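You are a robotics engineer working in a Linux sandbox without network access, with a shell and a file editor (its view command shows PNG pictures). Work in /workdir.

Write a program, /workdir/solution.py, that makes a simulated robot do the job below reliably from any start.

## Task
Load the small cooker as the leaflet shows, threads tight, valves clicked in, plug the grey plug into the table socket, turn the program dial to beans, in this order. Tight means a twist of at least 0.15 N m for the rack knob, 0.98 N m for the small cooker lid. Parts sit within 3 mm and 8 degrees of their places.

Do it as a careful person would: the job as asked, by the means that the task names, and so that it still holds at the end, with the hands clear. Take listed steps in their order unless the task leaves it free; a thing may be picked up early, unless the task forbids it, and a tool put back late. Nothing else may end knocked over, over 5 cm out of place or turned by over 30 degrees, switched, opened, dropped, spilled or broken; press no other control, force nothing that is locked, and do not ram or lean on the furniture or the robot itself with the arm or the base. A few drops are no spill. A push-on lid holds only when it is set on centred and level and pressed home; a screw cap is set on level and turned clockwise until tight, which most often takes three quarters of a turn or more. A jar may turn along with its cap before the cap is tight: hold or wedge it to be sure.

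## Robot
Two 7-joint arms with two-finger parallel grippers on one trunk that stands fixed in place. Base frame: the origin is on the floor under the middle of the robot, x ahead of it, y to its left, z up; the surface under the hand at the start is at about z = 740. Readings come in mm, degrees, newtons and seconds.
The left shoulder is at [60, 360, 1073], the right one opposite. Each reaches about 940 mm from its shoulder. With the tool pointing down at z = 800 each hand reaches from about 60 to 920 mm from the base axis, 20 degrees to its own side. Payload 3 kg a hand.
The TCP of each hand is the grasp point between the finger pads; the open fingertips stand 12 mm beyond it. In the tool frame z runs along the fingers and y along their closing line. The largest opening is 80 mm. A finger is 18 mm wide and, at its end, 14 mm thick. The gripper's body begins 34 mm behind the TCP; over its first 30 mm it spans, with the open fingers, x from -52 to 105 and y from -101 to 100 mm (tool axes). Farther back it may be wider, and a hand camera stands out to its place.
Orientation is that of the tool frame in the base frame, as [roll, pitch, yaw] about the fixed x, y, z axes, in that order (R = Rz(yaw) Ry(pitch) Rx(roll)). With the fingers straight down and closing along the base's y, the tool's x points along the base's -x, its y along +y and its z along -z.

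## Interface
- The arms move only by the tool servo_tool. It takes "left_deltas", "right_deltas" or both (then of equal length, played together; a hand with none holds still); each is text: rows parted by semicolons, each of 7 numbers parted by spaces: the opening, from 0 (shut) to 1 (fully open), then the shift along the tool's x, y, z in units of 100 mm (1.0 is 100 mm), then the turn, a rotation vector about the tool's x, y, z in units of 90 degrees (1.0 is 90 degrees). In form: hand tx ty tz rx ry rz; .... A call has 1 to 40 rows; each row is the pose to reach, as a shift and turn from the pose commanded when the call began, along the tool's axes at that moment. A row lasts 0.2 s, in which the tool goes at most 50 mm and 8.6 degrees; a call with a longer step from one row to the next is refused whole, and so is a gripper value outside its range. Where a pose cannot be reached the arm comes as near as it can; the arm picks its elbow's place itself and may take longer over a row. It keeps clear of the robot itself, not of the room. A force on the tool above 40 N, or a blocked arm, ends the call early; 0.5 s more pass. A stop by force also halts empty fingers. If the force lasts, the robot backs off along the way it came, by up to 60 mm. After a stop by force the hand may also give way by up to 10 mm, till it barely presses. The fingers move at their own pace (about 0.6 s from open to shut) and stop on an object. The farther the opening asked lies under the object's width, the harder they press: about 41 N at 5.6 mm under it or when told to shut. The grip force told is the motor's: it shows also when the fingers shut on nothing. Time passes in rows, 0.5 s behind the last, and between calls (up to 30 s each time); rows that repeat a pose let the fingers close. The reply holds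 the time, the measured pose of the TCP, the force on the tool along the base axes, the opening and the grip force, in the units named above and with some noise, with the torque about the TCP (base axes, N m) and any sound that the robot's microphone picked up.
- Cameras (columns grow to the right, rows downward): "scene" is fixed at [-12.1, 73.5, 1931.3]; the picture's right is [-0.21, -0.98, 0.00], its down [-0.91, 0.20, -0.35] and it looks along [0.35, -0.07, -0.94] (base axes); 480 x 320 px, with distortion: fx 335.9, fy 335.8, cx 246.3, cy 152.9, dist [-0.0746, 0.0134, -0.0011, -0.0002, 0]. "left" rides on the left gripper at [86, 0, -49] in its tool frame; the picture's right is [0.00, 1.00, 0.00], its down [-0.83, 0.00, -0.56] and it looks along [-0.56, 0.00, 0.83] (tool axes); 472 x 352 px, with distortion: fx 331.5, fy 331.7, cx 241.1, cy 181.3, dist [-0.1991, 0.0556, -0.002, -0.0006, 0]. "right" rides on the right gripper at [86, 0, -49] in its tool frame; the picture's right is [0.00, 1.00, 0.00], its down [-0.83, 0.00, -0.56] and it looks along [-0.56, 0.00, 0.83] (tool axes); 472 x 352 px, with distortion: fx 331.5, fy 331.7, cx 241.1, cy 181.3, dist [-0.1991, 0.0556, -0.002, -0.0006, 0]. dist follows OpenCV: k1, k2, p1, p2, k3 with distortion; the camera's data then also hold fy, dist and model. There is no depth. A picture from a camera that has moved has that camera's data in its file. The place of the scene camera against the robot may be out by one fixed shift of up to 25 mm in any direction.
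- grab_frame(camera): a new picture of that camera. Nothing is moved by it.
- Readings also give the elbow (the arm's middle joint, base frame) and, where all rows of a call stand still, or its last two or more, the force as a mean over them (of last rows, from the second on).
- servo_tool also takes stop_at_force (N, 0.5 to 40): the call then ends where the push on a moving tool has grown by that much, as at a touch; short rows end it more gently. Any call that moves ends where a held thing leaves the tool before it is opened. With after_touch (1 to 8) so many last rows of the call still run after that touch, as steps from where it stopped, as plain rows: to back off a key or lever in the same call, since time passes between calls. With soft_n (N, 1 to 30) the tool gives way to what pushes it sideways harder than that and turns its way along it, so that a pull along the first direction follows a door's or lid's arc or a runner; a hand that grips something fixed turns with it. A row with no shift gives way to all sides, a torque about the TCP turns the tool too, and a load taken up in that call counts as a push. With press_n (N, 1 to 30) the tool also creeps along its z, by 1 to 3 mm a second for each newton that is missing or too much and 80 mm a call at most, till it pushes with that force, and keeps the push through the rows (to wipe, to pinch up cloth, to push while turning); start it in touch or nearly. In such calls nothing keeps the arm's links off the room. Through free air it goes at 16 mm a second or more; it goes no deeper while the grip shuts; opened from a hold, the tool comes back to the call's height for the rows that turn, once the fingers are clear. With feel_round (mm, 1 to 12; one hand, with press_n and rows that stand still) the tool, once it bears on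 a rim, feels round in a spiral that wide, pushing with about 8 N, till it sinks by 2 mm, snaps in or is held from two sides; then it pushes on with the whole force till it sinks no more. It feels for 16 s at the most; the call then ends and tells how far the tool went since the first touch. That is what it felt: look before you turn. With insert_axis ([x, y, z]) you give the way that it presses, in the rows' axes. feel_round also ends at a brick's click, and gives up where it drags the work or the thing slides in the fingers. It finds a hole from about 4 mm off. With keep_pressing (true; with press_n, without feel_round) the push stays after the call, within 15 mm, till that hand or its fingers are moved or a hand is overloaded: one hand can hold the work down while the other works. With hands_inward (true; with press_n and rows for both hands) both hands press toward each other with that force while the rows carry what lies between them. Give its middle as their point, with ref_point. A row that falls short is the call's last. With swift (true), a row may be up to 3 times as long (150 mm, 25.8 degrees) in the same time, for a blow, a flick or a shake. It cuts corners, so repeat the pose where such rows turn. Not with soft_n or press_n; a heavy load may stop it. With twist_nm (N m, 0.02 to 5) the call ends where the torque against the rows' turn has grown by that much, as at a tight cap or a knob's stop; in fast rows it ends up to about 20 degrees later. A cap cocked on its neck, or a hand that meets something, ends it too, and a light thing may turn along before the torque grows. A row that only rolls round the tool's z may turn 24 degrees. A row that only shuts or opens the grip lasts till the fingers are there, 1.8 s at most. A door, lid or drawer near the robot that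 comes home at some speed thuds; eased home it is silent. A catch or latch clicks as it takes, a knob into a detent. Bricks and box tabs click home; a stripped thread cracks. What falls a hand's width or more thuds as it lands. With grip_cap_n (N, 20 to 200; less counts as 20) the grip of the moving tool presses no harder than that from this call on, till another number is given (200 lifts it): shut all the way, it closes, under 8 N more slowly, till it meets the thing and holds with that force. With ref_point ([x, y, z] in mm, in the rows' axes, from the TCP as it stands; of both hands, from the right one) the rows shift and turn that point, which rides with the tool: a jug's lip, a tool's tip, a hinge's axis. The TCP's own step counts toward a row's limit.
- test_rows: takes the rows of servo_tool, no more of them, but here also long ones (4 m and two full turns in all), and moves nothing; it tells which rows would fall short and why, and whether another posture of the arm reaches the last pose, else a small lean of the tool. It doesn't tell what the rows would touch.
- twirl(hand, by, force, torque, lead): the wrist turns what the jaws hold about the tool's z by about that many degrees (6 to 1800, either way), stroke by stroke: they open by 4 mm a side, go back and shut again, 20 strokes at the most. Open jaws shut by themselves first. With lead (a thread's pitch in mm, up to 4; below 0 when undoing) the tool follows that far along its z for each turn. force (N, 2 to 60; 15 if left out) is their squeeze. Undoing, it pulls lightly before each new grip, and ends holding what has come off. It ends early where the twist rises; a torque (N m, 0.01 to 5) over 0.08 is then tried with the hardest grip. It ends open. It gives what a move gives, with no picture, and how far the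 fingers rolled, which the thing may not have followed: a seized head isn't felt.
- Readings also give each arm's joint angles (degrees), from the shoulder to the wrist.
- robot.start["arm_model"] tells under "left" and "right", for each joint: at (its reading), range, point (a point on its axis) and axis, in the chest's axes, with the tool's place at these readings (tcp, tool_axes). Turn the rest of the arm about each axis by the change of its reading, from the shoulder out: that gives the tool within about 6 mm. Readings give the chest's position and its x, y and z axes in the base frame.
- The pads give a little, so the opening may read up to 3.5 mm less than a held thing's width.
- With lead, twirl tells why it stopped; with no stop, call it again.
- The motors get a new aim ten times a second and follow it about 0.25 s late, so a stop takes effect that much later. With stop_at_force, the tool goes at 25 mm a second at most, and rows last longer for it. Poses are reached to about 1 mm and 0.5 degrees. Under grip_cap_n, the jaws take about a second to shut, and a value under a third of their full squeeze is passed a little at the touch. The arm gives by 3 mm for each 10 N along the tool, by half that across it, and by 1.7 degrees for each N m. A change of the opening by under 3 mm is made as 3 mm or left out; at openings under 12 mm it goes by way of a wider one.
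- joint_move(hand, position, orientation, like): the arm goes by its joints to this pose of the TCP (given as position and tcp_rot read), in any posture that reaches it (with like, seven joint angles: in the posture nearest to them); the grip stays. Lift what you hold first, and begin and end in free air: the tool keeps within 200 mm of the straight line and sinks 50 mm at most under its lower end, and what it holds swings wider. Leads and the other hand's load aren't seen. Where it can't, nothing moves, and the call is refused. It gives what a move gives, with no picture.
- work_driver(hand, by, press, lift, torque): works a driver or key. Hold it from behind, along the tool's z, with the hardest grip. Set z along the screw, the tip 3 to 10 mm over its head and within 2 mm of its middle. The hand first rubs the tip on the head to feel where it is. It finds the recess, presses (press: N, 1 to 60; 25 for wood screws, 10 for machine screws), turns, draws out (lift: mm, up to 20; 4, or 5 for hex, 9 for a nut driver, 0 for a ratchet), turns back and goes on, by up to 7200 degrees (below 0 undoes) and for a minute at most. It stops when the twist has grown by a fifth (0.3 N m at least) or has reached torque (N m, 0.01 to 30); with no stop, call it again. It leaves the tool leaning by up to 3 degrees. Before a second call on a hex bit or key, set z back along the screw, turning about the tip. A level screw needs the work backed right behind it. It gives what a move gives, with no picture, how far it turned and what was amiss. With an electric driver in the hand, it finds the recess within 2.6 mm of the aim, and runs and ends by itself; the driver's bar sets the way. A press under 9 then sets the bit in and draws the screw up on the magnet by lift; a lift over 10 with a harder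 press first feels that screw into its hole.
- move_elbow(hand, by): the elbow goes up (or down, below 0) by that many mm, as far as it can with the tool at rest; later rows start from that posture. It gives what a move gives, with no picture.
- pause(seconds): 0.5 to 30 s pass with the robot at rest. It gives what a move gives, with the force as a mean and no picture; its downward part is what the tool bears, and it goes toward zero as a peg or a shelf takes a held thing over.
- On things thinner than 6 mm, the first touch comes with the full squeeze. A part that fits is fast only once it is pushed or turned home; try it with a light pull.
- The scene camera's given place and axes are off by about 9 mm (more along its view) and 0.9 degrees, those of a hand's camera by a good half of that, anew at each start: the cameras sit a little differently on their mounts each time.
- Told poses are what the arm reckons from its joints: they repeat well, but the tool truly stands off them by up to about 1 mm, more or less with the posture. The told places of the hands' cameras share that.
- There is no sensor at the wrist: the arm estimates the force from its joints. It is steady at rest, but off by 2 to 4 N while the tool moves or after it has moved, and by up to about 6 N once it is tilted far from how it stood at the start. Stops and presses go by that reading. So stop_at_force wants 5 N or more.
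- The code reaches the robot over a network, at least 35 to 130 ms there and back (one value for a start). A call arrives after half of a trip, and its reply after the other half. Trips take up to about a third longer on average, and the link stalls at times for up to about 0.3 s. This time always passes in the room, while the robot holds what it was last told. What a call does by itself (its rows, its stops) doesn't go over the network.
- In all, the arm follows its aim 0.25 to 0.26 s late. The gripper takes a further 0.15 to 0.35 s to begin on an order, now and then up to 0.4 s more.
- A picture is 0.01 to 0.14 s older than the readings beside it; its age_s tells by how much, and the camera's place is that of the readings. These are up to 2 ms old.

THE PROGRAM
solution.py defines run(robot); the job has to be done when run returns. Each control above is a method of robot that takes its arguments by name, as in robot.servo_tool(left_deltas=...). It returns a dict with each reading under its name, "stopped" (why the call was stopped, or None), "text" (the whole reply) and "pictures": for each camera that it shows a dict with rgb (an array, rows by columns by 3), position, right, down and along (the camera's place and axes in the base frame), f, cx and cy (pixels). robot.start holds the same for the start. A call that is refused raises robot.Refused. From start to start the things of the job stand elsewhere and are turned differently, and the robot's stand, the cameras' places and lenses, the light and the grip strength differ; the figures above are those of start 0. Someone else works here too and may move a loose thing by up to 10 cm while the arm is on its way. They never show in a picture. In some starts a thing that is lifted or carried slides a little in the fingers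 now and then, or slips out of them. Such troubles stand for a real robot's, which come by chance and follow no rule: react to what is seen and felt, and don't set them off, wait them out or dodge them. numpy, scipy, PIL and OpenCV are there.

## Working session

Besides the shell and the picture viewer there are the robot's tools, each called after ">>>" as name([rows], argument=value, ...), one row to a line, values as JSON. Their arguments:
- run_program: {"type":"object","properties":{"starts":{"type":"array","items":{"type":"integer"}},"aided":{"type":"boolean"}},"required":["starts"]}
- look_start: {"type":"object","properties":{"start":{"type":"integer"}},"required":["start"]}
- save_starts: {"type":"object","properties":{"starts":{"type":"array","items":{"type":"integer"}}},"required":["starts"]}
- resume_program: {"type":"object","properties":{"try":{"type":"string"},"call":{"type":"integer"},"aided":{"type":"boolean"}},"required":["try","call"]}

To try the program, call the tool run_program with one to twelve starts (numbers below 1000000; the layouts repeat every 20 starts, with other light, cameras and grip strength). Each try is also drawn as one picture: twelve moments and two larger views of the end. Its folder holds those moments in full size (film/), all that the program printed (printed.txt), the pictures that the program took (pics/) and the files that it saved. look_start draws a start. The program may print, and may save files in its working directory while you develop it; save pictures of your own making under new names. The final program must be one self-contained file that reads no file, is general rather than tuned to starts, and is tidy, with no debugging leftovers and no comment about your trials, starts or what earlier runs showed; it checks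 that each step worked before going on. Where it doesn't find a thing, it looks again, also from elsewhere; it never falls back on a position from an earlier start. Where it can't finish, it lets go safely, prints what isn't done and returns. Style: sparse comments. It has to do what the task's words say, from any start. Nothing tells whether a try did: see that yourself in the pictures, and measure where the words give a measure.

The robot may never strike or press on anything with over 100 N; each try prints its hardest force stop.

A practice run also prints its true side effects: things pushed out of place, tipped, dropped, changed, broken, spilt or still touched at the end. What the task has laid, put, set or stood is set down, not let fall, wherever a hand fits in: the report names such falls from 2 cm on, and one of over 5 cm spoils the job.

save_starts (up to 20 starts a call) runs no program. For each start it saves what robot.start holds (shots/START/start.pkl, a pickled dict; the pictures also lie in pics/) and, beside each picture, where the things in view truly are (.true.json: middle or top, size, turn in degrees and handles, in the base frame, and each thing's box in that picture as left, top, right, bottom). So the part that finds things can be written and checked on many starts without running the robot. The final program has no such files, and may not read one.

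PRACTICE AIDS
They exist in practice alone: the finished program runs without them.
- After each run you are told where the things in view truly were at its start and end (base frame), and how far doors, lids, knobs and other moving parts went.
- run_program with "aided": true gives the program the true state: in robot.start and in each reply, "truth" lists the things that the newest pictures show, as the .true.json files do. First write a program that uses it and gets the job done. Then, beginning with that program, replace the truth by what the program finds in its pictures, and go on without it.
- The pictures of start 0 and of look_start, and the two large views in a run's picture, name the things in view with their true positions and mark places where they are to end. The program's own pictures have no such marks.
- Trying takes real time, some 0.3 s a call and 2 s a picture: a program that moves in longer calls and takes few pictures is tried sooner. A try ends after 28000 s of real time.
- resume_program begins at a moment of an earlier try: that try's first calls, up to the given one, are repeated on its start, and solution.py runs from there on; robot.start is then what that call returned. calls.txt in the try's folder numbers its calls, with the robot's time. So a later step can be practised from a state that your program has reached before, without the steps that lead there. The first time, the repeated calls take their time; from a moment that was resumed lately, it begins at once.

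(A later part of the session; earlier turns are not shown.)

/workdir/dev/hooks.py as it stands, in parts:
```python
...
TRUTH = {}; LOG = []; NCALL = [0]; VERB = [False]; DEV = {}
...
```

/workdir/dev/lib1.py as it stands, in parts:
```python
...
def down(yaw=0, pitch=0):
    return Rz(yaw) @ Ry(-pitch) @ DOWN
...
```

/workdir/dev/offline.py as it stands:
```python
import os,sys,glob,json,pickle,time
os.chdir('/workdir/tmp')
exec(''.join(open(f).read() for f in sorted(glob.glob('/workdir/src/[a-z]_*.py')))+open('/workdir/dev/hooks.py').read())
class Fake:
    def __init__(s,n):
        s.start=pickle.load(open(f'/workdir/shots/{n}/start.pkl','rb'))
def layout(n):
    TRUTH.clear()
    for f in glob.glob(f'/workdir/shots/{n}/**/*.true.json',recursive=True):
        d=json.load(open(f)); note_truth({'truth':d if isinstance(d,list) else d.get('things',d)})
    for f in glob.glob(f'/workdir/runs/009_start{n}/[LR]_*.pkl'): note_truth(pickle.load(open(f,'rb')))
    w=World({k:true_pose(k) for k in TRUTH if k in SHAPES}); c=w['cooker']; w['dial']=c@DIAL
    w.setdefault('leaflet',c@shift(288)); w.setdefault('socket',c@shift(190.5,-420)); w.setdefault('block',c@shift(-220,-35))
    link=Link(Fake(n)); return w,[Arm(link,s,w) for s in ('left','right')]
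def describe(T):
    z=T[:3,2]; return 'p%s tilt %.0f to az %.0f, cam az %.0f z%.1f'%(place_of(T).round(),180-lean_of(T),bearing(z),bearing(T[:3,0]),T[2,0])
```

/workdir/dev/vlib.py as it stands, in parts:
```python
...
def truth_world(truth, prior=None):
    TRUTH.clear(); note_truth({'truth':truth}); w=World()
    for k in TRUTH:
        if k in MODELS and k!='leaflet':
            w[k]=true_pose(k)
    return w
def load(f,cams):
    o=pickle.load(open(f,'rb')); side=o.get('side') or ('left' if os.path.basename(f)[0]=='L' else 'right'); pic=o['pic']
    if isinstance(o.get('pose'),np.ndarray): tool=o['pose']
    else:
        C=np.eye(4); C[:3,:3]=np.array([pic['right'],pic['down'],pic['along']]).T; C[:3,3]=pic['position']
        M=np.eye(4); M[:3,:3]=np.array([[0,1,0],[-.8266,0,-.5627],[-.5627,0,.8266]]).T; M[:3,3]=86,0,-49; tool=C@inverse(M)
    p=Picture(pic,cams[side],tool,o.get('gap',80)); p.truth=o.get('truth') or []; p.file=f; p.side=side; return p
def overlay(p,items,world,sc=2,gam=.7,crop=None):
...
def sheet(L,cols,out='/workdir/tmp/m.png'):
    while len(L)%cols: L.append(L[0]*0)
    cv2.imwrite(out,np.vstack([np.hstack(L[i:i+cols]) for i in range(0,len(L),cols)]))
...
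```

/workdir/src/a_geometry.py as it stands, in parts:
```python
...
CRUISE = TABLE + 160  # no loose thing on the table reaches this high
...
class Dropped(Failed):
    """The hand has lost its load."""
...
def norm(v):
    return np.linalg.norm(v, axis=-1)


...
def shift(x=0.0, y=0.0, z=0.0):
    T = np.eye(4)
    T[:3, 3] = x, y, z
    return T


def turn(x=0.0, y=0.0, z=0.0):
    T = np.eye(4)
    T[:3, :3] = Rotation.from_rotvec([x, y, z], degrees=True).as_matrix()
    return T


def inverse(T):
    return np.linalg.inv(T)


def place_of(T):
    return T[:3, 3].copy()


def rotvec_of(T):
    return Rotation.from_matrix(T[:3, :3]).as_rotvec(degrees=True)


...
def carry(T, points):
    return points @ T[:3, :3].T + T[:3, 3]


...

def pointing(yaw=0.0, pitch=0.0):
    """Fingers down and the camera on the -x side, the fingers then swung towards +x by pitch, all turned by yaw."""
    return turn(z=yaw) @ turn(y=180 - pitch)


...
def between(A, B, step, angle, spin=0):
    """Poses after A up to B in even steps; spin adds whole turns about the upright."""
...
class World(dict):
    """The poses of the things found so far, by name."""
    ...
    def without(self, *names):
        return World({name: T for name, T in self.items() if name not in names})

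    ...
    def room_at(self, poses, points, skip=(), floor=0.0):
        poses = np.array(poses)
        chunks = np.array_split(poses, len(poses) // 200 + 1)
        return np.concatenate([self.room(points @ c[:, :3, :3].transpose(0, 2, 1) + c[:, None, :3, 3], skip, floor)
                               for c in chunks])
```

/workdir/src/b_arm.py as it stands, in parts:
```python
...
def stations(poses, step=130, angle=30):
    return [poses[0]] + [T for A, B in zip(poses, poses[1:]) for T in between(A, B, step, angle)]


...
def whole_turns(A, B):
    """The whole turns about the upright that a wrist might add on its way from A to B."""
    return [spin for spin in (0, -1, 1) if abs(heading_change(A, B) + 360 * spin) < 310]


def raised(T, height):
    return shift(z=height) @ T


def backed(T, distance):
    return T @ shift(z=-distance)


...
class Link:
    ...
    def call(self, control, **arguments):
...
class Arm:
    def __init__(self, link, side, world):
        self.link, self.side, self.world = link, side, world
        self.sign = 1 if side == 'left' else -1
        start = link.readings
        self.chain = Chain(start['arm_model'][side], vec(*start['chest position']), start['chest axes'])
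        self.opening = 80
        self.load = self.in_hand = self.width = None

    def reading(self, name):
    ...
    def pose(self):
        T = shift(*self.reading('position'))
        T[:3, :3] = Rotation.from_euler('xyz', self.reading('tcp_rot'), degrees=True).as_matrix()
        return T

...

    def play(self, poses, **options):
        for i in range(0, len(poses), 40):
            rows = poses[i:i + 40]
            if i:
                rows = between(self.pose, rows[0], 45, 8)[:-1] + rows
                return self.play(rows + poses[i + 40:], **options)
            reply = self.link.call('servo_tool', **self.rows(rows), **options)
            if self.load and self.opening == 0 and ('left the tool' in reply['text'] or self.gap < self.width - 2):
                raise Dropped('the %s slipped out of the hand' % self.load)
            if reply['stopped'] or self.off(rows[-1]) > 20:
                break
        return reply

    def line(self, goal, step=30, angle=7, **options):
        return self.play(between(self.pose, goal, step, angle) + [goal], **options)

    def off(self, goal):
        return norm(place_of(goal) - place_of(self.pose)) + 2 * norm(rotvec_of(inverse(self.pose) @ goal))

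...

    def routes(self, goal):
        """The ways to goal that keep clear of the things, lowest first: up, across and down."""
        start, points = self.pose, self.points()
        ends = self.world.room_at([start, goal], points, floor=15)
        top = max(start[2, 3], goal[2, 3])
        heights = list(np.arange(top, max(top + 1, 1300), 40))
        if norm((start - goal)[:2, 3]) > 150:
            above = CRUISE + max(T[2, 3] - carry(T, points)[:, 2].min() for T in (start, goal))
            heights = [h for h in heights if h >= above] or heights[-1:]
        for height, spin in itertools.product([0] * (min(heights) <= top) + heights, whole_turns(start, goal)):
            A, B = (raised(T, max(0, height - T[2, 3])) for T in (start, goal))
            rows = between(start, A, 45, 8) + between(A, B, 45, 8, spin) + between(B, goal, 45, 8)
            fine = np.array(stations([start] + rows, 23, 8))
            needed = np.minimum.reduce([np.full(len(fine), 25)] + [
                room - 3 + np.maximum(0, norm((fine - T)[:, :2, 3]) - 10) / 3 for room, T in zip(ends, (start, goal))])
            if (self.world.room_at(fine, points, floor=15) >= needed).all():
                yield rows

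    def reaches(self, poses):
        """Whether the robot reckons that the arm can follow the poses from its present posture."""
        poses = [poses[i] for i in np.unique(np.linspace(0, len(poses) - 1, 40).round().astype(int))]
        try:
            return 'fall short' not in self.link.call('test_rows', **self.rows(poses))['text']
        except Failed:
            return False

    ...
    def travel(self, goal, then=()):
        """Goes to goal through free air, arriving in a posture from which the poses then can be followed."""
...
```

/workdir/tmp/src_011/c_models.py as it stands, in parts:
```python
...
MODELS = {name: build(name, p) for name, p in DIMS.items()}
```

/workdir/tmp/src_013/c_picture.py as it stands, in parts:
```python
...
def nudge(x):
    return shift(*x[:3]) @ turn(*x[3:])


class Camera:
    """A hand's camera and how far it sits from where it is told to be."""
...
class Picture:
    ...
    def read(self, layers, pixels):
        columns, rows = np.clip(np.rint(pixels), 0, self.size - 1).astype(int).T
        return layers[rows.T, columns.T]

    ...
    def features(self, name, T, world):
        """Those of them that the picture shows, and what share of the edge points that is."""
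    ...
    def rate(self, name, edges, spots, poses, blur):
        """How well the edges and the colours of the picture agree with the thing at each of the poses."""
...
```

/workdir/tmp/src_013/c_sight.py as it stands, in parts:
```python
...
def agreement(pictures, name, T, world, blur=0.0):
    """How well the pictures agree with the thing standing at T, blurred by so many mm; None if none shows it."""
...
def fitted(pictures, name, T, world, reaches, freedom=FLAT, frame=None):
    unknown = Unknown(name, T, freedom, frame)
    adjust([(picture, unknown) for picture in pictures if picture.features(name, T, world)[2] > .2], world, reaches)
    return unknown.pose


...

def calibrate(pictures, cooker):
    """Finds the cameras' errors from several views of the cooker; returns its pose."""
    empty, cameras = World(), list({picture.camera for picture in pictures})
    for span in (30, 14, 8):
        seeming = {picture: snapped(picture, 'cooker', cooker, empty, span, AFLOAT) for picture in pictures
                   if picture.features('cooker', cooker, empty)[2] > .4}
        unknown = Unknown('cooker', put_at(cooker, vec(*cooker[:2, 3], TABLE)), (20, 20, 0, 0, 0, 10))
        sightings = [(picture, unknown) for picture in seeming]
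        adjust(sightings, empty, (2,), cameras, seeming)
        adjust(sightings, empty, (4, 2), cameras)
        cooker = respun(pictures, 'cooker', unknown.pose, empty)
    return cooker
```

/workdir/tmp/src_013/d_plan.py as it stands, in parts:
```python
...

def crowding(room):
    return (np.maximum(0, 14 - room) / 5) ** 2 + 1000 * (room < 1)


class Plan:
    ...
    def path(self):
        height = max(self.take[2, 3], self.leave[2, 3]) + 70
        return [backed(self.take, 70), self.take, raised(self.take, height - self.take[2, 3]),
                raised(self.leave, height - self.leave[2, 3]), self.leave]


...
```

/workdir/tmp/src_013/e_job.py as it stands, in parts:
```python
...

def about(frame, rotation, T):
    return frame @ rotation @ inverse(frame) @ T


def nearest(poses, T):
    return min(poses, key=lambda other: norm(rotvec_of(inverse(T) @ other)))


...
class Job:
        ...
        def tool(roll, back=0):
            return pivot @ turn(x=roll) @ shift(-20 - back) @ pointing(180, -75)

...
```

```bash
cd /workdir && python - <<'E'
p='src/b_arm.py'; s=open(p).read()
a=s.index("    def play("); b=s.index("    def line(")
s=s[:a]+'''    def play(self, poses, **options):
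        while True:
            rows, poses = poses[:40], poses[40:]
            reply = self.link.call('servo_tool', **self.rows(rows), **options)
            if self.load and self.opening == 0 and ('left the tool' in reply['text'] or self.gap < self.width - 2):
                raise Dropped('the %s slipped out of the hand' % self.load)
            if reply['stopped'] or not poses or self.off(rows[-1]) > 20:
                return reply
            poses = between(self.pose, poses[0], 45, 8) + poses[1:]

'''+s[b:]
a=s.index("    def routes("); b=s.index("    def reaches(")
s=s[:a]+'''    def routes(self, goal):
        """The ways to goal that keep clear of the things, lowest first: up, across and down."""
        ends, points = (self.pose, goal), self.points()
        rooms = np.minimum(self.world.room_at(ends, points, floor=15), 12) - 3
        lowest = min(T[2, 3] for T in ends)
        if norm((ends[0] - goal)[:2, 3]) > 150:
            lowest = max(lowest, *(CRUISE + T[2, 3] - carry(T, points)[:, 2].min() for T in ends))
        for height, spin in itertools.product(np.arange(lowest, max(lowest + 1, 1300), 40), whole_turns(*ends)):
            A, B = (raised(T, max(0, height - T[2, 3])) for T in ends)
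            rows = between(ends[0], A, 45, 8) + between(A, B, 45, 8, spin) + between(B, goal, 45, 8)
            fine = np.array(stations([ends[0]] + rows, 23, 8))
            needed = [room + np.maximum(0, norm((fine - T)[:, :2, 3]) - 10) / 3 for room, T in zip(rooms, ends)]
            if (self.world.room_at(fine, points, floor=15) >= np.minimum(np.min(needed, 0), 25)).all():
                yield rows

'''+s[b:]
s=s.replace("""        self.load = self.in_hand = self.width = None
""","""        self.partner = self.load = self.in_hand = self.width = None
""")
s+='''
    def park(self):
        if self.pose[1, 3] * self.sign < 540 or self.pose[2, 3] < 1100:
            self.travel(shift(400, 600 * self.sign, 1150) @ pointing(35 * self.sign))
'''
open(p,'w').write(s)

p='src/d_plan.py'; s=open(p).read()
a=s.index("def backed("); b=s.index("def crowding(")
s=s[:a]+s[b:]
open(p,'w').write(s)
E
cat > dev/v9.py <<'E'
# hover / confirm / held pictures of run 011: rate at truth, rate and error after a refit from a disturbed guess
exec(open('/workdir/dev/vlib.py').read())
fits=pickle.load(open('/workdir/tmp/fits.pkl','rb')); print(type(fits), (fits[0] if isinstance(fits,list) else list(fits.items())[0]).__class__, len(fits))
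x=fits[0] if isinstance(fits,list) else list(fits.items())[0]
print([type(v) for v in x], x[0], x[1] if not isinstance(x[1],list) else len(x[1]))
E
export OMP_NUM_THREADS=1 OPENBLAS_NUM_THREADS=1; python dev/v9.py | cut -c1-400; cat dev/v2.py | head -20
```

```text
<class 'list'> <class 'tuple'> 12
[<class 'dict'>, <class 'list'>] {'left': array([ 2.37, -5.36, -2.3 , -0.02, -0.05,  0.29]), 'right': array([ 2.35,  6.4 , 12.21, -0.55, -0.17,  0.28])} 99
exec(open('/workdir/dev/vlib.py').read())
D=[dataset(f'/workdir/runs/009_start{n}') for n in (2,3,5,12,14,16)]+[dataset(f'/workdir/runs/011_start{n}') for n in (2,3,4,5,6,7)]
def fit_dims(name,S,reach,names):
    p0=np.array(DIMS[name],float); m=build(name,p0); dP=[]
    for i in range(len(p0)):
        for e in (1e-4,-1e-4,1e-6):
            p=p0.copy(); p[i]+=e; m2=build(name,p)
            if len(m2.points)==len(m.points): dP.append((m2.points-m.points)/e); break
        else: dP.append(m.points*0)
    dP=np.array(dP); A=np.eye(len(p0))*2; b=np.zeros(len(p0)); res=[]; rows=[]
    for pic,u in S:
        if u.name not in names: continue
        T=u.pose; e=pic.features(u.name,T,None)[0]
        if len(e)<6: continue
        pts=carry(T,m.points[e]); tg,n,wt=pic.find_edges(pts,m.tangents[e]@T[:3,:3].T,reach)
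        px=pic.project(pts+np.eye(4,3,-1)[:,None]*.1)[0]; pulls=((px[1:]-px[0])*n).sum(-1).T*10; miss=((tg-px[0])*n).sum(1)
        rows.append((np.einsum('knj,nj->nk',dP[:,e],pulls@T[:3,:3]),miss,wt*min(1,150/len(e))))
    J,miss,wt=(np.concatenate(c) for c in zip(*rows)); x=np.zeros(len(p0))
    for _ in range(6):
        w=wt/(1+((miss-J@x)/max(.4,reach/4))**2); x=np.linalg.solve(A*5+J.T@(J*w[:,None]),J.T@(miss*w))
```

```bash
cd /workdir && python - <<'E'
p='src/a_geometry.py'; s=open(p).read()
s=s.replace('''def pointing(''','''def about(frame, move, T):
    return frame @ move @ inverse(frame) @ T


def pointing(''')
open(p,'w').write(s)
p='src/e_job.py'; s=open(p).read()
a=s.index("def about("); b=s.index("def nearest(")
s=s[:a]+s[b:]
open(p,'w').write(s)
p='src/c_sight.py'; s=open(p).read()
s=s.replace('''def calibrate(''','''SLIDES = np.array([shift(x, 0, z) @ turn(y=a) for x in range(-8, 9, 2) for z in range(-6, 11, 2) for a in range(-15, 16, 3)])


def slid(picture, name, T, world):
    """The pose to which a held thing, last known at T, has slid or swung between the fingers."""
    pads = picture.tool @ shift(z=3)
    edges, spots, _ = picture.features(name, T, world)
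    poses = pads @ SLIDES @ inverse(pads) @ T
    rates = picture.rate(name, edges[::len(edges) // 150 + 1], spots[::len(spots) // 20 + 1], poses, 3)
    return fitted([picture], name, poses[rates.argmax()], world, (6, 3, 2), (3, .3, 3, 0, 3, 0), pads)


def calibrate(''')
open(p,'w').write(s)
E
cat > dev/v9.py <<'E'
# held pictures of run 011
exec(open('/workdir/dev/vlib.py').read())
fits=pickle.load(open('/workdir/tmp/fits.pkl','rb')); rng=np.random.default_rng(0)
R={}; ims={}
for n,(errs,_) in zip((2,3,4,5,6,7),fits[6:]):
    cams={k:Camera() for k in errs}
    for k in cams: cams[k].error=errs[k]; cams[k].offset=nudge(errs[k])
    last=None; w=World()
    for f in sorted(glob.glob(f'/workdir/runs/011_start{n}/*_held.pkl')+glob.glob(f'/workdir/runs/011_start{n}/*_look.pkl')):
        p=load(f,cams); w.update(truth_world(p.truth))
        if 'look' in f: last=None; continue
        name=[k for k in MODELS if k[:5]==os.path.basename(f)[4:-9]][0]
        if name not in TRUTH: print('no truth',f); continue
        first=last is None
        if first: last=inverse(p.tool)@w[name]
        T=p.tool@last; ww=w.without(name,'dial'); share=p.features(name,T,ww)[2]; pads=p.tool@shift(z=3)
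        r0=agreement([p],name,T,ww); out=[]
        if r0 is None: print(n,name,'share',share); continue
        for d in [(0,0,0),(3,4,5),(-4,2,-6)]:
            t=time.time(); F=slid(p,name,about(pads,shift(d[0],0,d[1])@turn(y=d[2]),T),ww)
            e=inverse(pads)@F@inverse(T)@pads; foot=(place_of(F)-place_of(T))@p.tool[:3,:3]
            out.append('%.2f x%.1f z%.1f a%.1f'%(agreement([p],name,F,ww) or 0,foot[0],foot[2],rotvec_of(e)[1]))
        R.setdefault(name,[]).append('%d %s %s sh%.2f r%.2f | '%(n,os.path.basename(f)[:3],'12'[not first],share,r0)+' | '.join(out))
        if n in(2,7): ims.setdefault(name,[]).append(overlay(p,[(name,F)],ww,1))
for k,v in R.items():
    print(k); print('\n'.join('  '+x for x in v[:int(sys.argv[1])]))
sheet([v[min(1,len(v)-1)] for v in ims.values()],4)
E
export OMP_NUM_THREADS=1 OPENBLAS_NUM_THREADS=1; time python dev/v9.py 6
```

```text
2 knob share 0.15789473684210525
2 knob share 0.15789473684210525
3 knob share 0.19047619047619047
4 bean pan share 0.16279069767441862
4 bean pan share 0.1596958174904943
4 rice pan share 0.16412213740458015
4 rice pan share 0.16475095785440613
4 knob share 0.16363636363636364
4 knob share 0.16363636363636364
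4 steam valve share 0.15384615384615385
4 steam valve share 0.15384615384615385
4 float valve share 0.1836734693877551
4 float valve share 0.1836734693877551
5 knob share 0.1724137931034483
5 knob share 0.1724137931034483
5 steam valve share 0.0
5 steam valve share 0.0
6 steam valve share 0.19672131147540983
6 steam valve share 0.19672131147540983
7 steam valve share 0.14814814814814814
7 steam valve share 0.1509433962264151
pot
  2 011 1 sh0.21 r0.06 | 0.65 x-11.7 z-4.0 a-3.2 | 0.63 x-8.8 z-2.8 a-2.0 | 0.64 x-14.2 z-4.6 a-4.0
  2 014 2 sh0.22 r-0.02 | 0.42 x-17.0 z-6.4 a-4.9 | 0.46 x-12.3 z-4.5 a-3.1 | 0.35 x-19.4 z-6.5 a-5.5
  3 010 1 sh0.22 r0.61 | 0.64 x-0.9 z-2.6 a-0.9 | 0.64 x0.8 z-2.5 a-0.4 | 0.65 x-2.2 z-2.8 a-1.3
  3 013 2 sh0.22 r0.64 | 0.72 x-1.5 z-2.5 a-1.0 | 0.72 x-2.1 z-2.9 a-1.3 | 0.69 x-0.8 z-2.7 a-0.9
  4 010 1 sh0.21 r0.09 | 0.50 x0.0 z-6.5 a-0.8 | 0.46 x-0.6 z-4.1 a0.1 | 0.00 x-10.9 z-6.5 a-3.2
  4 012 2 sh0.21 r0.10 | 0.38 x-13.6 z-6.7 a-3.9 | 0.46 x6.8 z-2.3 a2.6 | 0.42 x0.6 z0.4 a2.0
rack
  2 026 1 sh0.89 r0.52 | 0.78 x-1.9 z-0.7 a0.0 | 0.79 x-1.9 z-0.7 a0.1 | 0.79 x-1.8 z-0.8 a0.2
  2 029 2 sh0.89 r0.45 | 0.71 x-2.1 z-0.8 a-0.4 | 0.71 x-2.1 z-0.7 a-0.5 | 0.71 x-2.1 z-0.8 a-0.4
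  3 026 1 sh0.89 r0.59 | 0.73 x-1.3 z-0.1 a0.0 | 0.71 x-1.2 z0.1 a-0.4 | 0.73 x-1.3 z-0.1 a0.0
  3 029 2 sh0.88 r0.63 | 0.65 x-0.0 z-0.2 a0.2 | 0.65 x-0.0 z-0.2 a0.2 | 0.65 x0.0 z-0.3 a0.2
  4 026 1 sh0.89 r0.72 | 0.73 x-0.5 z-0.2 a-0.4 | 0.74 x-0.5 z-0.4 a0.1 | 0.74 x-0.5 z-0.2 a-0.4
  4 028 2 sh0.89 r0.72 | 0.74 x0.2 z-0.7 a-0.1 | 0.73 x0.2 z-0.6 a-0.3 | 0.74 x0.2 z-0.6 a-0.2
bean pan
  2 041 1 sh0.27 r0.36 | 0.61 x-4.7 z0.1 a-3.4 | 0.64 x-1.9 z-0.3 a-0.6 | 0.51 x-8.0 z1.0 a-5.6
  2 043 2 sh0.27 r0.41 | 0.60 x-3.4 z-0.4 a-2.3 | 0.62 x-1.1 z-0.5 a-0.0 | 0.60 x-5.5 z-0.4 a-4.5
  3 042 1 sh0.38 r0.25 | 0.69 x1.9 z0.7 a0.2 | 0.57 x-1.4 z1.9 a-2.0 | 0.68 x1.9 z0.7 a0.1
  3 045 2 sh0.38 r0.28 | 0.50 x-0.2 z1.1 a-2.2 | 0.57 x2.3 z0.7 a0.4 | 0.57 x2.3 z0.7 a0.4
  5 039 1 sh0.24 r0.18 | 0.26 x-8.7 z-6.1 a-11.2 | 0.20 x3.9 z-1.8 a3.6 | 0.23 x-8.8 z-3.2 a-9.4
  5 041 2 sh0.24 r0.22 | 0.00 x-0.4 z-2.4 a-0.4 | 0.26 x2.6 z-2.1 a2.4 | 0.24 x-7.8 z-0.6 a-7.5
rice pan
  2 055 1 sh0.27 r0.47 | 0.67 x-0.9 z0.7 a-0.1 | 0.46 x2.0 z-0.1 a1.6 | 0.48 x-3.2 z0.1 a-4.5
  2 057 2 sh0.26 r0.48 | 0.64 x-3.7 z0.3 a-2.6 | 0.70 x-1.5 z0.1 a-0.5 | 0.64 x-3.7 z0.3 a-2.6
  3 058 1 sh0.20 r0.28 | 0.34 x-4.5 z1.3 a-1.0 | 0.00 x-0.5 z-0.3 a0.5 | 0.51 x-2.6 z0.5 a-0.5
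  3 060 2 sh0.21 r0.29 | 0.42 x-3.0 z0.1 a-0.9 | 0.00 x-0.9 z-0.5 a-0.3 | 0.00 x-3.2 z0.3 a-1.1
  5 053 1 sh0.25 r0.13 | 0.00 x-4.3 z-6.0 a-3.0 | 0.25 x5.6 z-2.8 a8.5 | 0.28 x-11.3 z-5.1 a-11.7
  5 055 2 sh0.24 r0.18 | 0.00 x-8.8 z-6.5 a-9.0 | 0.21 x1.0 z-0.1 a5.2 | 0.24 x-11.6 z-4.4 a-12.7
lid
  2 092 1 sh0.53 r0.19 | 0.67 x11.8 z-4.9 a0.3 | 0.67 x11.2 z-4.5 a-0.0 | 0.28 x8.7 z-3.4 a2.1
  2 094 2 sh0.53 r0.21 | 0.69 x11.4 z-4.8 a0.3 | 0.66 x11.2 z-4.6 a0.2 | 0.29 x8.3 z-3.6 a1.8
  3 098 1 sh0.54 r0.44 | 0.59 x-2.6 z0.6 a-0.8 | 0.58 x-2.7 z0.6 a-0.8 | 0.60 x-2.7 z0.7 a-0.8
  3 102 2 sh0.53 r0.49 | 0.63 x-3.2 z1.1 a-0.8 | 0.63 x-3.2 z1.1 a-0.8 | 0.63 x-3.2 z1.1 a-0.8
  4 096 1 sh0.62 r0.61 | 0.64 x0.0 z-0.1 a-0.4 | 0.65 x-0.1 z-0.0 a-0.5 | 0.64 x0.1 z-0.1 a-0.4
  4 099 2 sh0.61 r0.56 | 0.61 x-1.5 z0.4 a-0.5 | 0.61 x-1.5 z0.4 a-0.5 | 0.61 x0.4 z-0.7 a0.2
steam valve
  2 111 1 sh0.31 r0.05 | 0.56 x-2.0 z-1.1 a-14.8 | 0.53 x-2.1 z6.3 a2.1 | 0.56 x-1.2 z-2.7 a-17.6
  2 113 2 sh0.31 r0.21 | 0.56 x-4.3 z0.9 a-14.7 | 0.55 x-1.8 z4.7 a-0.9 | 0.51 x-10.3 z4.6 a-17.8
  3 122 1 sh0.36 r0.74 | 0.74 x-7.1 z4.4 a-2.7 | 0.75 x-3.8 z2.9 a5.5 | 0.71 x-11.0 z6.7 a-3.9
  3 125 2 sh0.36 r0.75 | 0.78 x-6.1 z4.2 a-2.0 | 0.77 x0.1 z1.0 a4.3 | 0.78 x-2.2 z2.1 a-2.1
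  4 120 1 sh0.34 r0.34 | 0.49 x-6.5 z3.8 a4.0 | 0.54 x-3.5 z1.7 a0.4 | 0.56 x-13.8 z1.8 a-18.2
  4 123 2 sh0.34 r0.31 | 0.53 x-6.2 z4.6 a-0.9 | 0.54 x-4.5 z3.4 a-0.9 | 0.27 x-10.4 z8.7 a6.8
float valve
  2 127 1 sh0.36 r-0.19 | 0.12 x-0.8 z-5.6 a-14.9 | 0.00 x16.0 z9.6 a20.2 | 0.08 x-6.2 z-2.0 a-15.0
  2 130 2 sh0.36 r-0.14 | 0.15 x-3.1 z-5.1 a-14.9 | 0.05 x10.4 z-0.4 a19.3 | 0.17 x-4.2 z-4.3 a-20.8
  3 138 1 sh0.66 r0.39 | 0.69 x-1.6 z-0.3 a2.6 | 0.65 x-1.4 z-0.6 a4.7 | 0.69 x0.4 z-2.4 a9.1
  3 140 2 sh0.66 r0.51 | 0.51 x2.6 z-2.6 a5.2 | 0.55 x1.5 z-1.5 a0.8 | 0.55 x1.2 z-1.1 a-1.0
  5 130 1 sh0.35 r-0.08 | 0.00 x-11.6 z-0.6 a-15.0 | 0.01 x11.6 z-2.8 a18.7 | 0.23 x-9.7 z-0.9 a-12.0
  5 133 2 sh0.35 r-0.10 | 0.22 x-7.2 z-3.1 a15.0 | 0.30 x-9.6 z-0.2 a-7.5 | 0.29 x-11.0 z0.4 a-3.0
drip cup
  2 153 1 sh0.69 r-0.00 | 0.66 x6.3 z-0.4 a-1.9 | 0.67 x6.3 z-0.4 a-1.9 | 0.71 x6.3 z-0.2 a-1.4
  2 155 2 sh0.71 r0.20 | 0.73 x7.1 z-0.9 a-2.0 | 0.73 x7.1 z-0.9 a-2.0 | 0.73 x7.0 z-0.9 a-2.0
  3 159 1 sh0.79 r0.59 | 0.74 x2.6 z-3.8 a-3.0 | 0.74 x2.6 z-3.8 a-2.9 | 0.74 x2.6 z-3.9 a-3.0
  3 161 2 sh0.79 r0.68 | 0.81 x2.0 z-3.1 a-2.8 | 0.81 x2.0 z-3.1 a-2.8 | 0.81 x2.0 z-3.1 a-2.8
  3 178 1 sh0.51 r0.41 | 0.86 x-2.5 z1.9 a-0.6 | 0.87 x-2.8 z2.1 a-1.5 | 0.86 x-3.5 z1.9 a-4.7
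  3 180 2 sh0.51 r0.39 | 0.80 x-1.4 z-0.5 a-1.7 | 0.81 x-1.6 z-0.4 a-2.4 | 0.80 x-1.4 z-0.5 a-1.7
spoon
  2 171 1 sh0.28 r0.21 | 0.37 x-1.3 z-6.5 a-4.9 | 0.37 x-2.0 z-8.0 a-5.5 | 0.37 x-1.3 z-6.5 a-4.9
  2 174 2 sh0.27 r0.20 | 0.43 x6.9 z9.1 a1.2 | 0.19 x13.1 z20.1 a5.5 | 0.48 x5.8 z5.1 a0.1
  3 195 1 sh0.25 r0.23 | 0.39 x6.4 z19.0 a6.7 | 0.38 x0.3 z4.4 a1.3 | 0.39 x5.7 z17.4 a6.1
  3 197 2 sh0.28 r0.17 | 0.37 x-8.4 z-29.2 a-10.3 | 0.51 x-6.8 z-8.6 a-4.3 | 0.44 x-1.1 z-0.7 a0.1
  4 199 1 sh0.29 r0.12 | 0.56 x-2.1 z-0.5 a-0.5 | 0.37 x15.7 z25.7 a10.5 | 0.53 x-1.5 z-0.6 a-0.3
  4 202 2 sh0.28 r0.20 | 0.56 x-4.1 z-0.5 a-0.9 | 0.49 x7.0 z14.9 a5.9 | 0.59 x-2.7 z-0.7 a-0.5
plug
  2 189 1 sh0.37 r0.03 | 0.53 x1.9 z0.1 a-15.3 | 0.41 x5.9 z2.6 a-5.6 | 0.54 x0.8 z-0.8 a-19.3
  2 191 2 sh0.37 r0.02 | 0.56 x1.4 z-0.6 a-15.6 | 0.49 x2.0 z-0.2 a-8.7 | 0.42 x0.7 z-0.8 a-19.6
  3 213 1 sh0.38 r0.09 | 0.54 x-1.5 z3.2 a4.4 | 0.53 x-1.4 z3.1 a4.3 | 0.54 x-1.7 z3.4 a4.6
  3 215 2 sh0.38 r0.21 | 0.50 x-2.2 z3.6 a4.3 | 0.50 x-2.1 z3.6 a4.3 | 0.54 x-20.5 z9.3 a-18.5
  4 217 1 sh0.40 r0.02 | 0.49 x-6.9 z7.6 a-9.1 | 0.46 x-5.4 z6.3 a-9.2 | 0.53 x-21.4 z10.5 a-19.8
  4 219 2 sh0.40 r-0.10 | 0.49 x-11.8 z2.8 a-12.5 | 0.49 x-11.4 z2.6 a-12.2 | 0.55 x-14.2 z4.5 a-12.7
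knob
  3 075 2 sh0.23 r0.59 | 0.62 x-5.0 z2.0 a-12.9 | 0.66 x-2.5 z2.5 a-0.3 | 0.65 x-3.7 z2.5 a-5.5
  6 073 1 sh0.24 r0.68 | 0.74 x-0.9 z1.3 a-0.6 | 0.76 x-0.9 z1.1 a-0.9 | 0.75 x-0.8 z1.1 a-0.6
  6 076 2 sh0.22 r0.33 | 0.32 x-3.3 z1.0 a-12.0 | 0.33 x-2.4 z1.0 a-7.8 | 0.33 x-3.5 z0.6 a-14.7
  7 078 1 sh0.46 r0.48 | 0.78 x1.1 z0.0 a-1.2 | 0.79 x0.3 z0.4 a-3.2 | 0.78 x0.9 z0.1 a-1.8
  7 080 2 sh0.46 r0.40 | 0.65 x-2.7 z2.1 a-8.6 | 0.62 x-1.8 z1.8 a-5.7 | 0.63 x-2.6 z2.1 a-8.7
real	0m15.262s
user	0m14.876s
sys	0m0.255s
```

View /workdir/tmp/m.png

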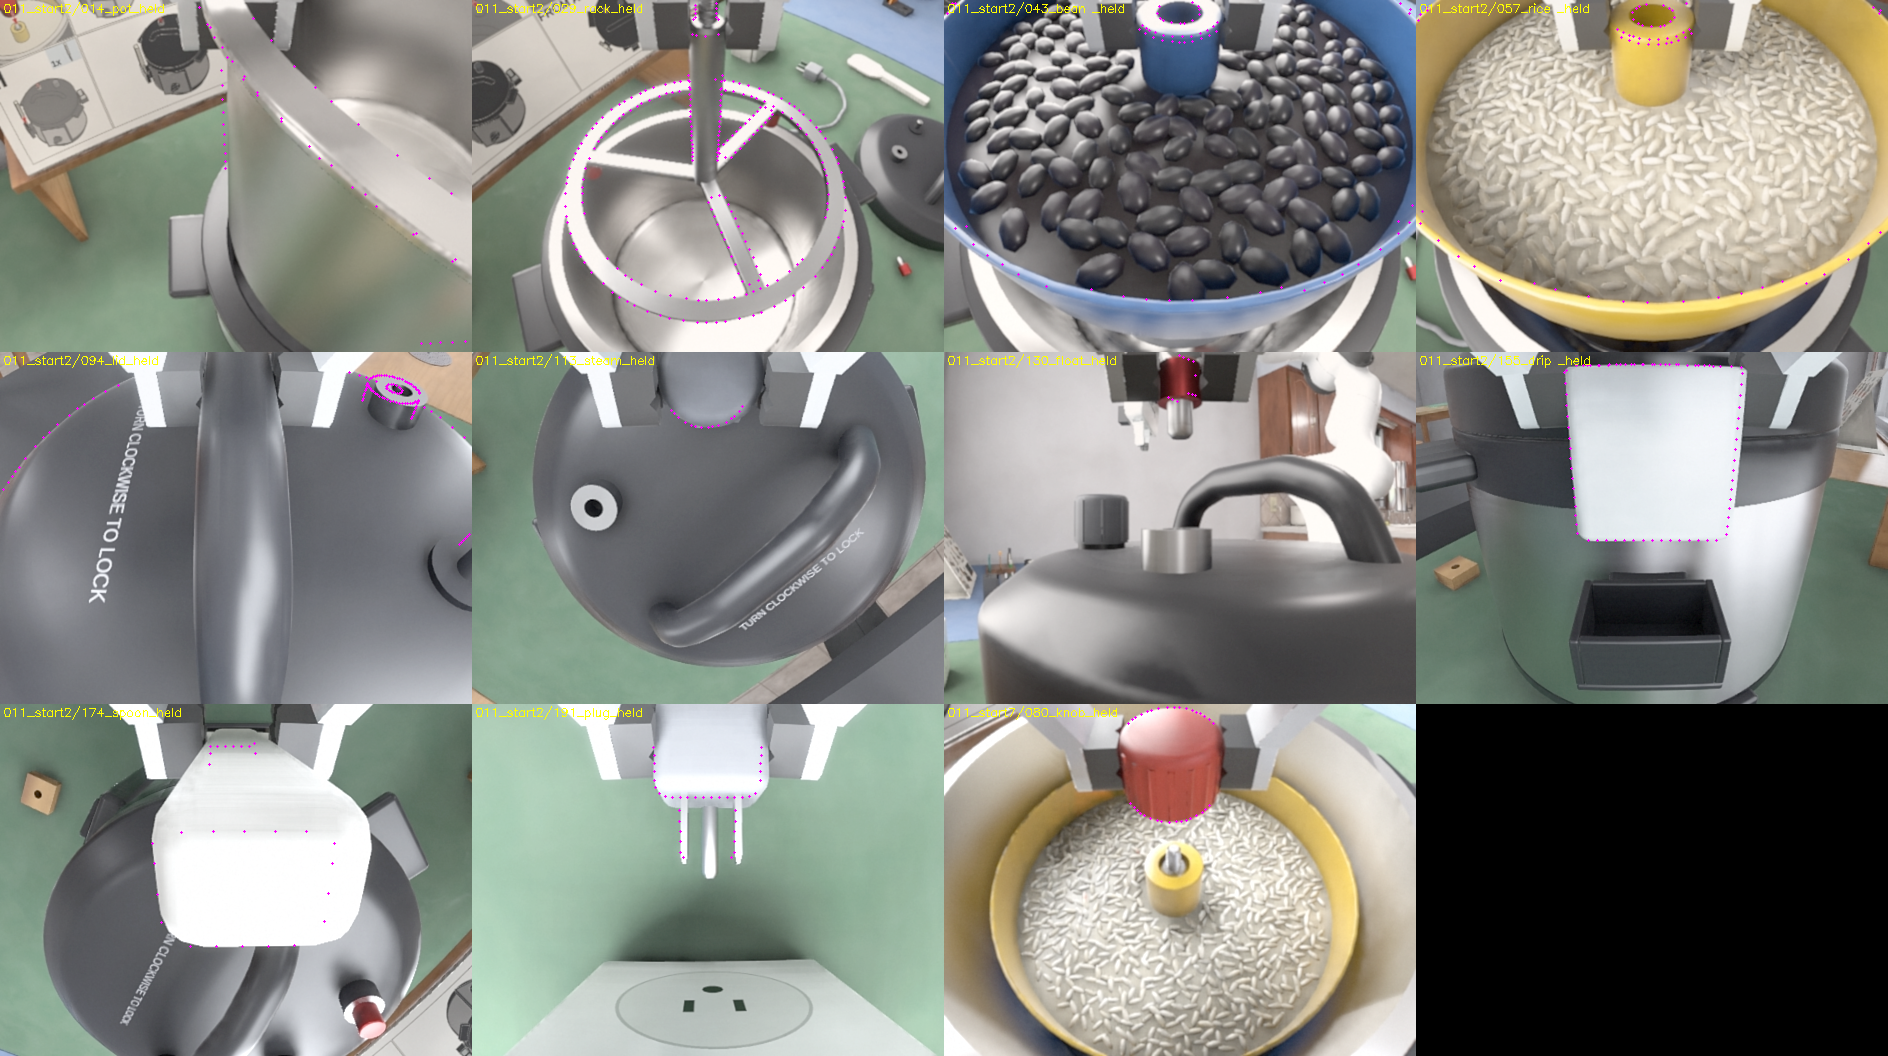

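```bash
cd /workdir && cat > dev/s1.py <<'E'
exec(open('/workdir/dev/vlib.py').read())
import re
for n in range(8):
    L=open(f'/workdir/runs/011_start{n}/log.txt').read().split('\n'); out=[]
    for i,l in enumerate(L):
        m=re.match(r'\s+expected foot \[(.*?)\] true foot \[(.*?)\]',l)
        if m:
            d=np.array(m[2].split(),float)-np.array(m[1].split(),float)
            if norm(d)>2.2: out.append('%s %s | %s'%(L[i-1].split('TRUTH')[-1][:16],d.round(0),L[i-1].split(']',1)[-1][:12]))
    print(n,*out,sep='\n   ')
fits=pickle.load(open('/workdir/tmp/fits.pkl','rb'))
for f,_ in fits: print(f)
E
python dev/s1.py
```

```text
0
    011_pot_held sm [ 2. -0. -3.] |  -79.0 1 [79
    013_pot_held sm [ 2. -1. -3.] |  -74.0 1 [95
    195_float_held  [-3.  8. -0.] |  -140.0 90 [
    230_float_held  [ 3. 20. -1.] |  -86.0 91 [7
    232_float_held  [-12.   9.   8.] |  -16.0 92 [1
1
    010_pot_held sm [ 2. -2. -3.] |  -92.0 1 [79
    012_pot_held sm [ 2. -2. -3.] |  -89.0 1 [95
2
    011_pot_held sm [-3.  5. -2.] |  -96.0 1 [79
    014_pot_held sm [-3.  4. -2.] |  -93.0 1 [95
    127_float_held  [ 1. 14. -0.] |  -147.0 91 [
3
    010_pot_held sm [-2.  2. -2.] |  -94.0 1 [79
    013_pot_held sm [-3.  2. -3.] |  -91.0 1 [95
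4
    010_pot_held sm [ 2. -3. -3.] |  -85.0 1 [79
    012_pot_held sm [ 3. -3. -2.] |  -88.0 1 [95
    153_float_held  [-14.  -1.   0.] |  -51.0 91 [7
    155_float_held  [-11.  -8.   0.] |  -22.0 91 [7
5
    010_pot_held sm [-3.  2. -4.] |  -91.0 1 [79
    013_pot_held sm [-3.  3. -5.] |  -93.0 1 [95
    130_float_held  [  8. -11.   0.] |  -177.0 91 [
6
    010_pot_held sm [ 3. -4. -3.] |  -87.0 1 [79
    013_pot_held sm [ 3. -4. -4.] |  -87.0 1 [95
    097_lid_held sm [-1. -0. -3.] |  -54.0 1 [97
7
    010_pot_held sm [ 2.  0. -2.] |  -94.0 1 [79
    013_pot_held sm [ 2.  1. -1.] |  -90.0 0 [95
    102_lid_held sm [-1. -0. -2.] |  -54.0 0 [97
    138_float_held  [12. -8. -0.] |  -165.0 91 [
    195_spoon_held  [ 2. -5. -4.] |  28.0 4 [900
{'left': array([ 2.37, -5.36, -2.3 , -0.02, -0.05,  0.29]), 'right': array([ 2.35,  6.4 , 12.21, -0.55, -0.17,  0.28])}
{'left': array([-0.73,  0.99, -8.72,  0.61, -0.4 , -0.47]), 'right': array([-2.95, -1.4 ,  6.12, -0.02,  0.1 ,  0.39])}
{'left': array([ 6.51, -3.54,  2.72,  0.08, -0.13,  0.22]), 'right': array([ 0.53,  1.44,  7.41,  0.  , -0.32, -0.12])}
{'left': array([-3.  ,  0.8 ,  4.46, -0.03,  0.33, -0.32]), 'right': array([-4.25, -4.49,  2.37, -0.39,  0.1 , -0.06])}
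{'left': array([ 0.13, -1.43, -9.59, -0.18,  0.23, -0.6 ]), 'right': array([ 1.26, -4.88,  9.21,  0.24, -0.26, -0.47])}
{'left': array([ 2.3 , -3.83,  6.28,  0.4 ,  0.4 , -0.35]), 'right': array([ 0.81,  2.75,  9.89,  0.2 , -0.37,  0.07])}
{'left': array([ 1.85, -4.15, -1.98,  0.04, -0.06,  0.44]), 'right': array([ 0.97, -0.31,  4.05, -1.14,  0.11,  0.08])}
{'left': array([ 0.16,  0.07, -8.26,  0.49, -0.49, -0.45]), 'right': array([-3.01, -0.75,  6.08,  0.03,  0.02,  0.3 ])}
{'left': array([-3.41, -3.73,  8.87,  0.11,  0.37,  0.04]), 'right': array([-2.66, -3.24,  3.52, -0.35,  0.14, -0.45])}
{'left': array([ 0.74, -1.34,  1.86,  0.4 ,  0.39, -0.06]), 'right': array([-0.22,  1.85,  7.24,  0.04, -0.1 , -0.03])}
{'left': array([ 1.4 ,  2.18, -2.87, -0.74,  0.37,  0.04]), 'right': array([ 1.74,  0.58, -3.94, -0.52, -0.18,  0.18])}
{'left': array([-1.  ,  6.62, -5.72,  0.37,  0.39,  0.1 ]), 'right': array([-2.19, -1.23,  4.04, -0.3 ,  0.15,  0.09])}
```

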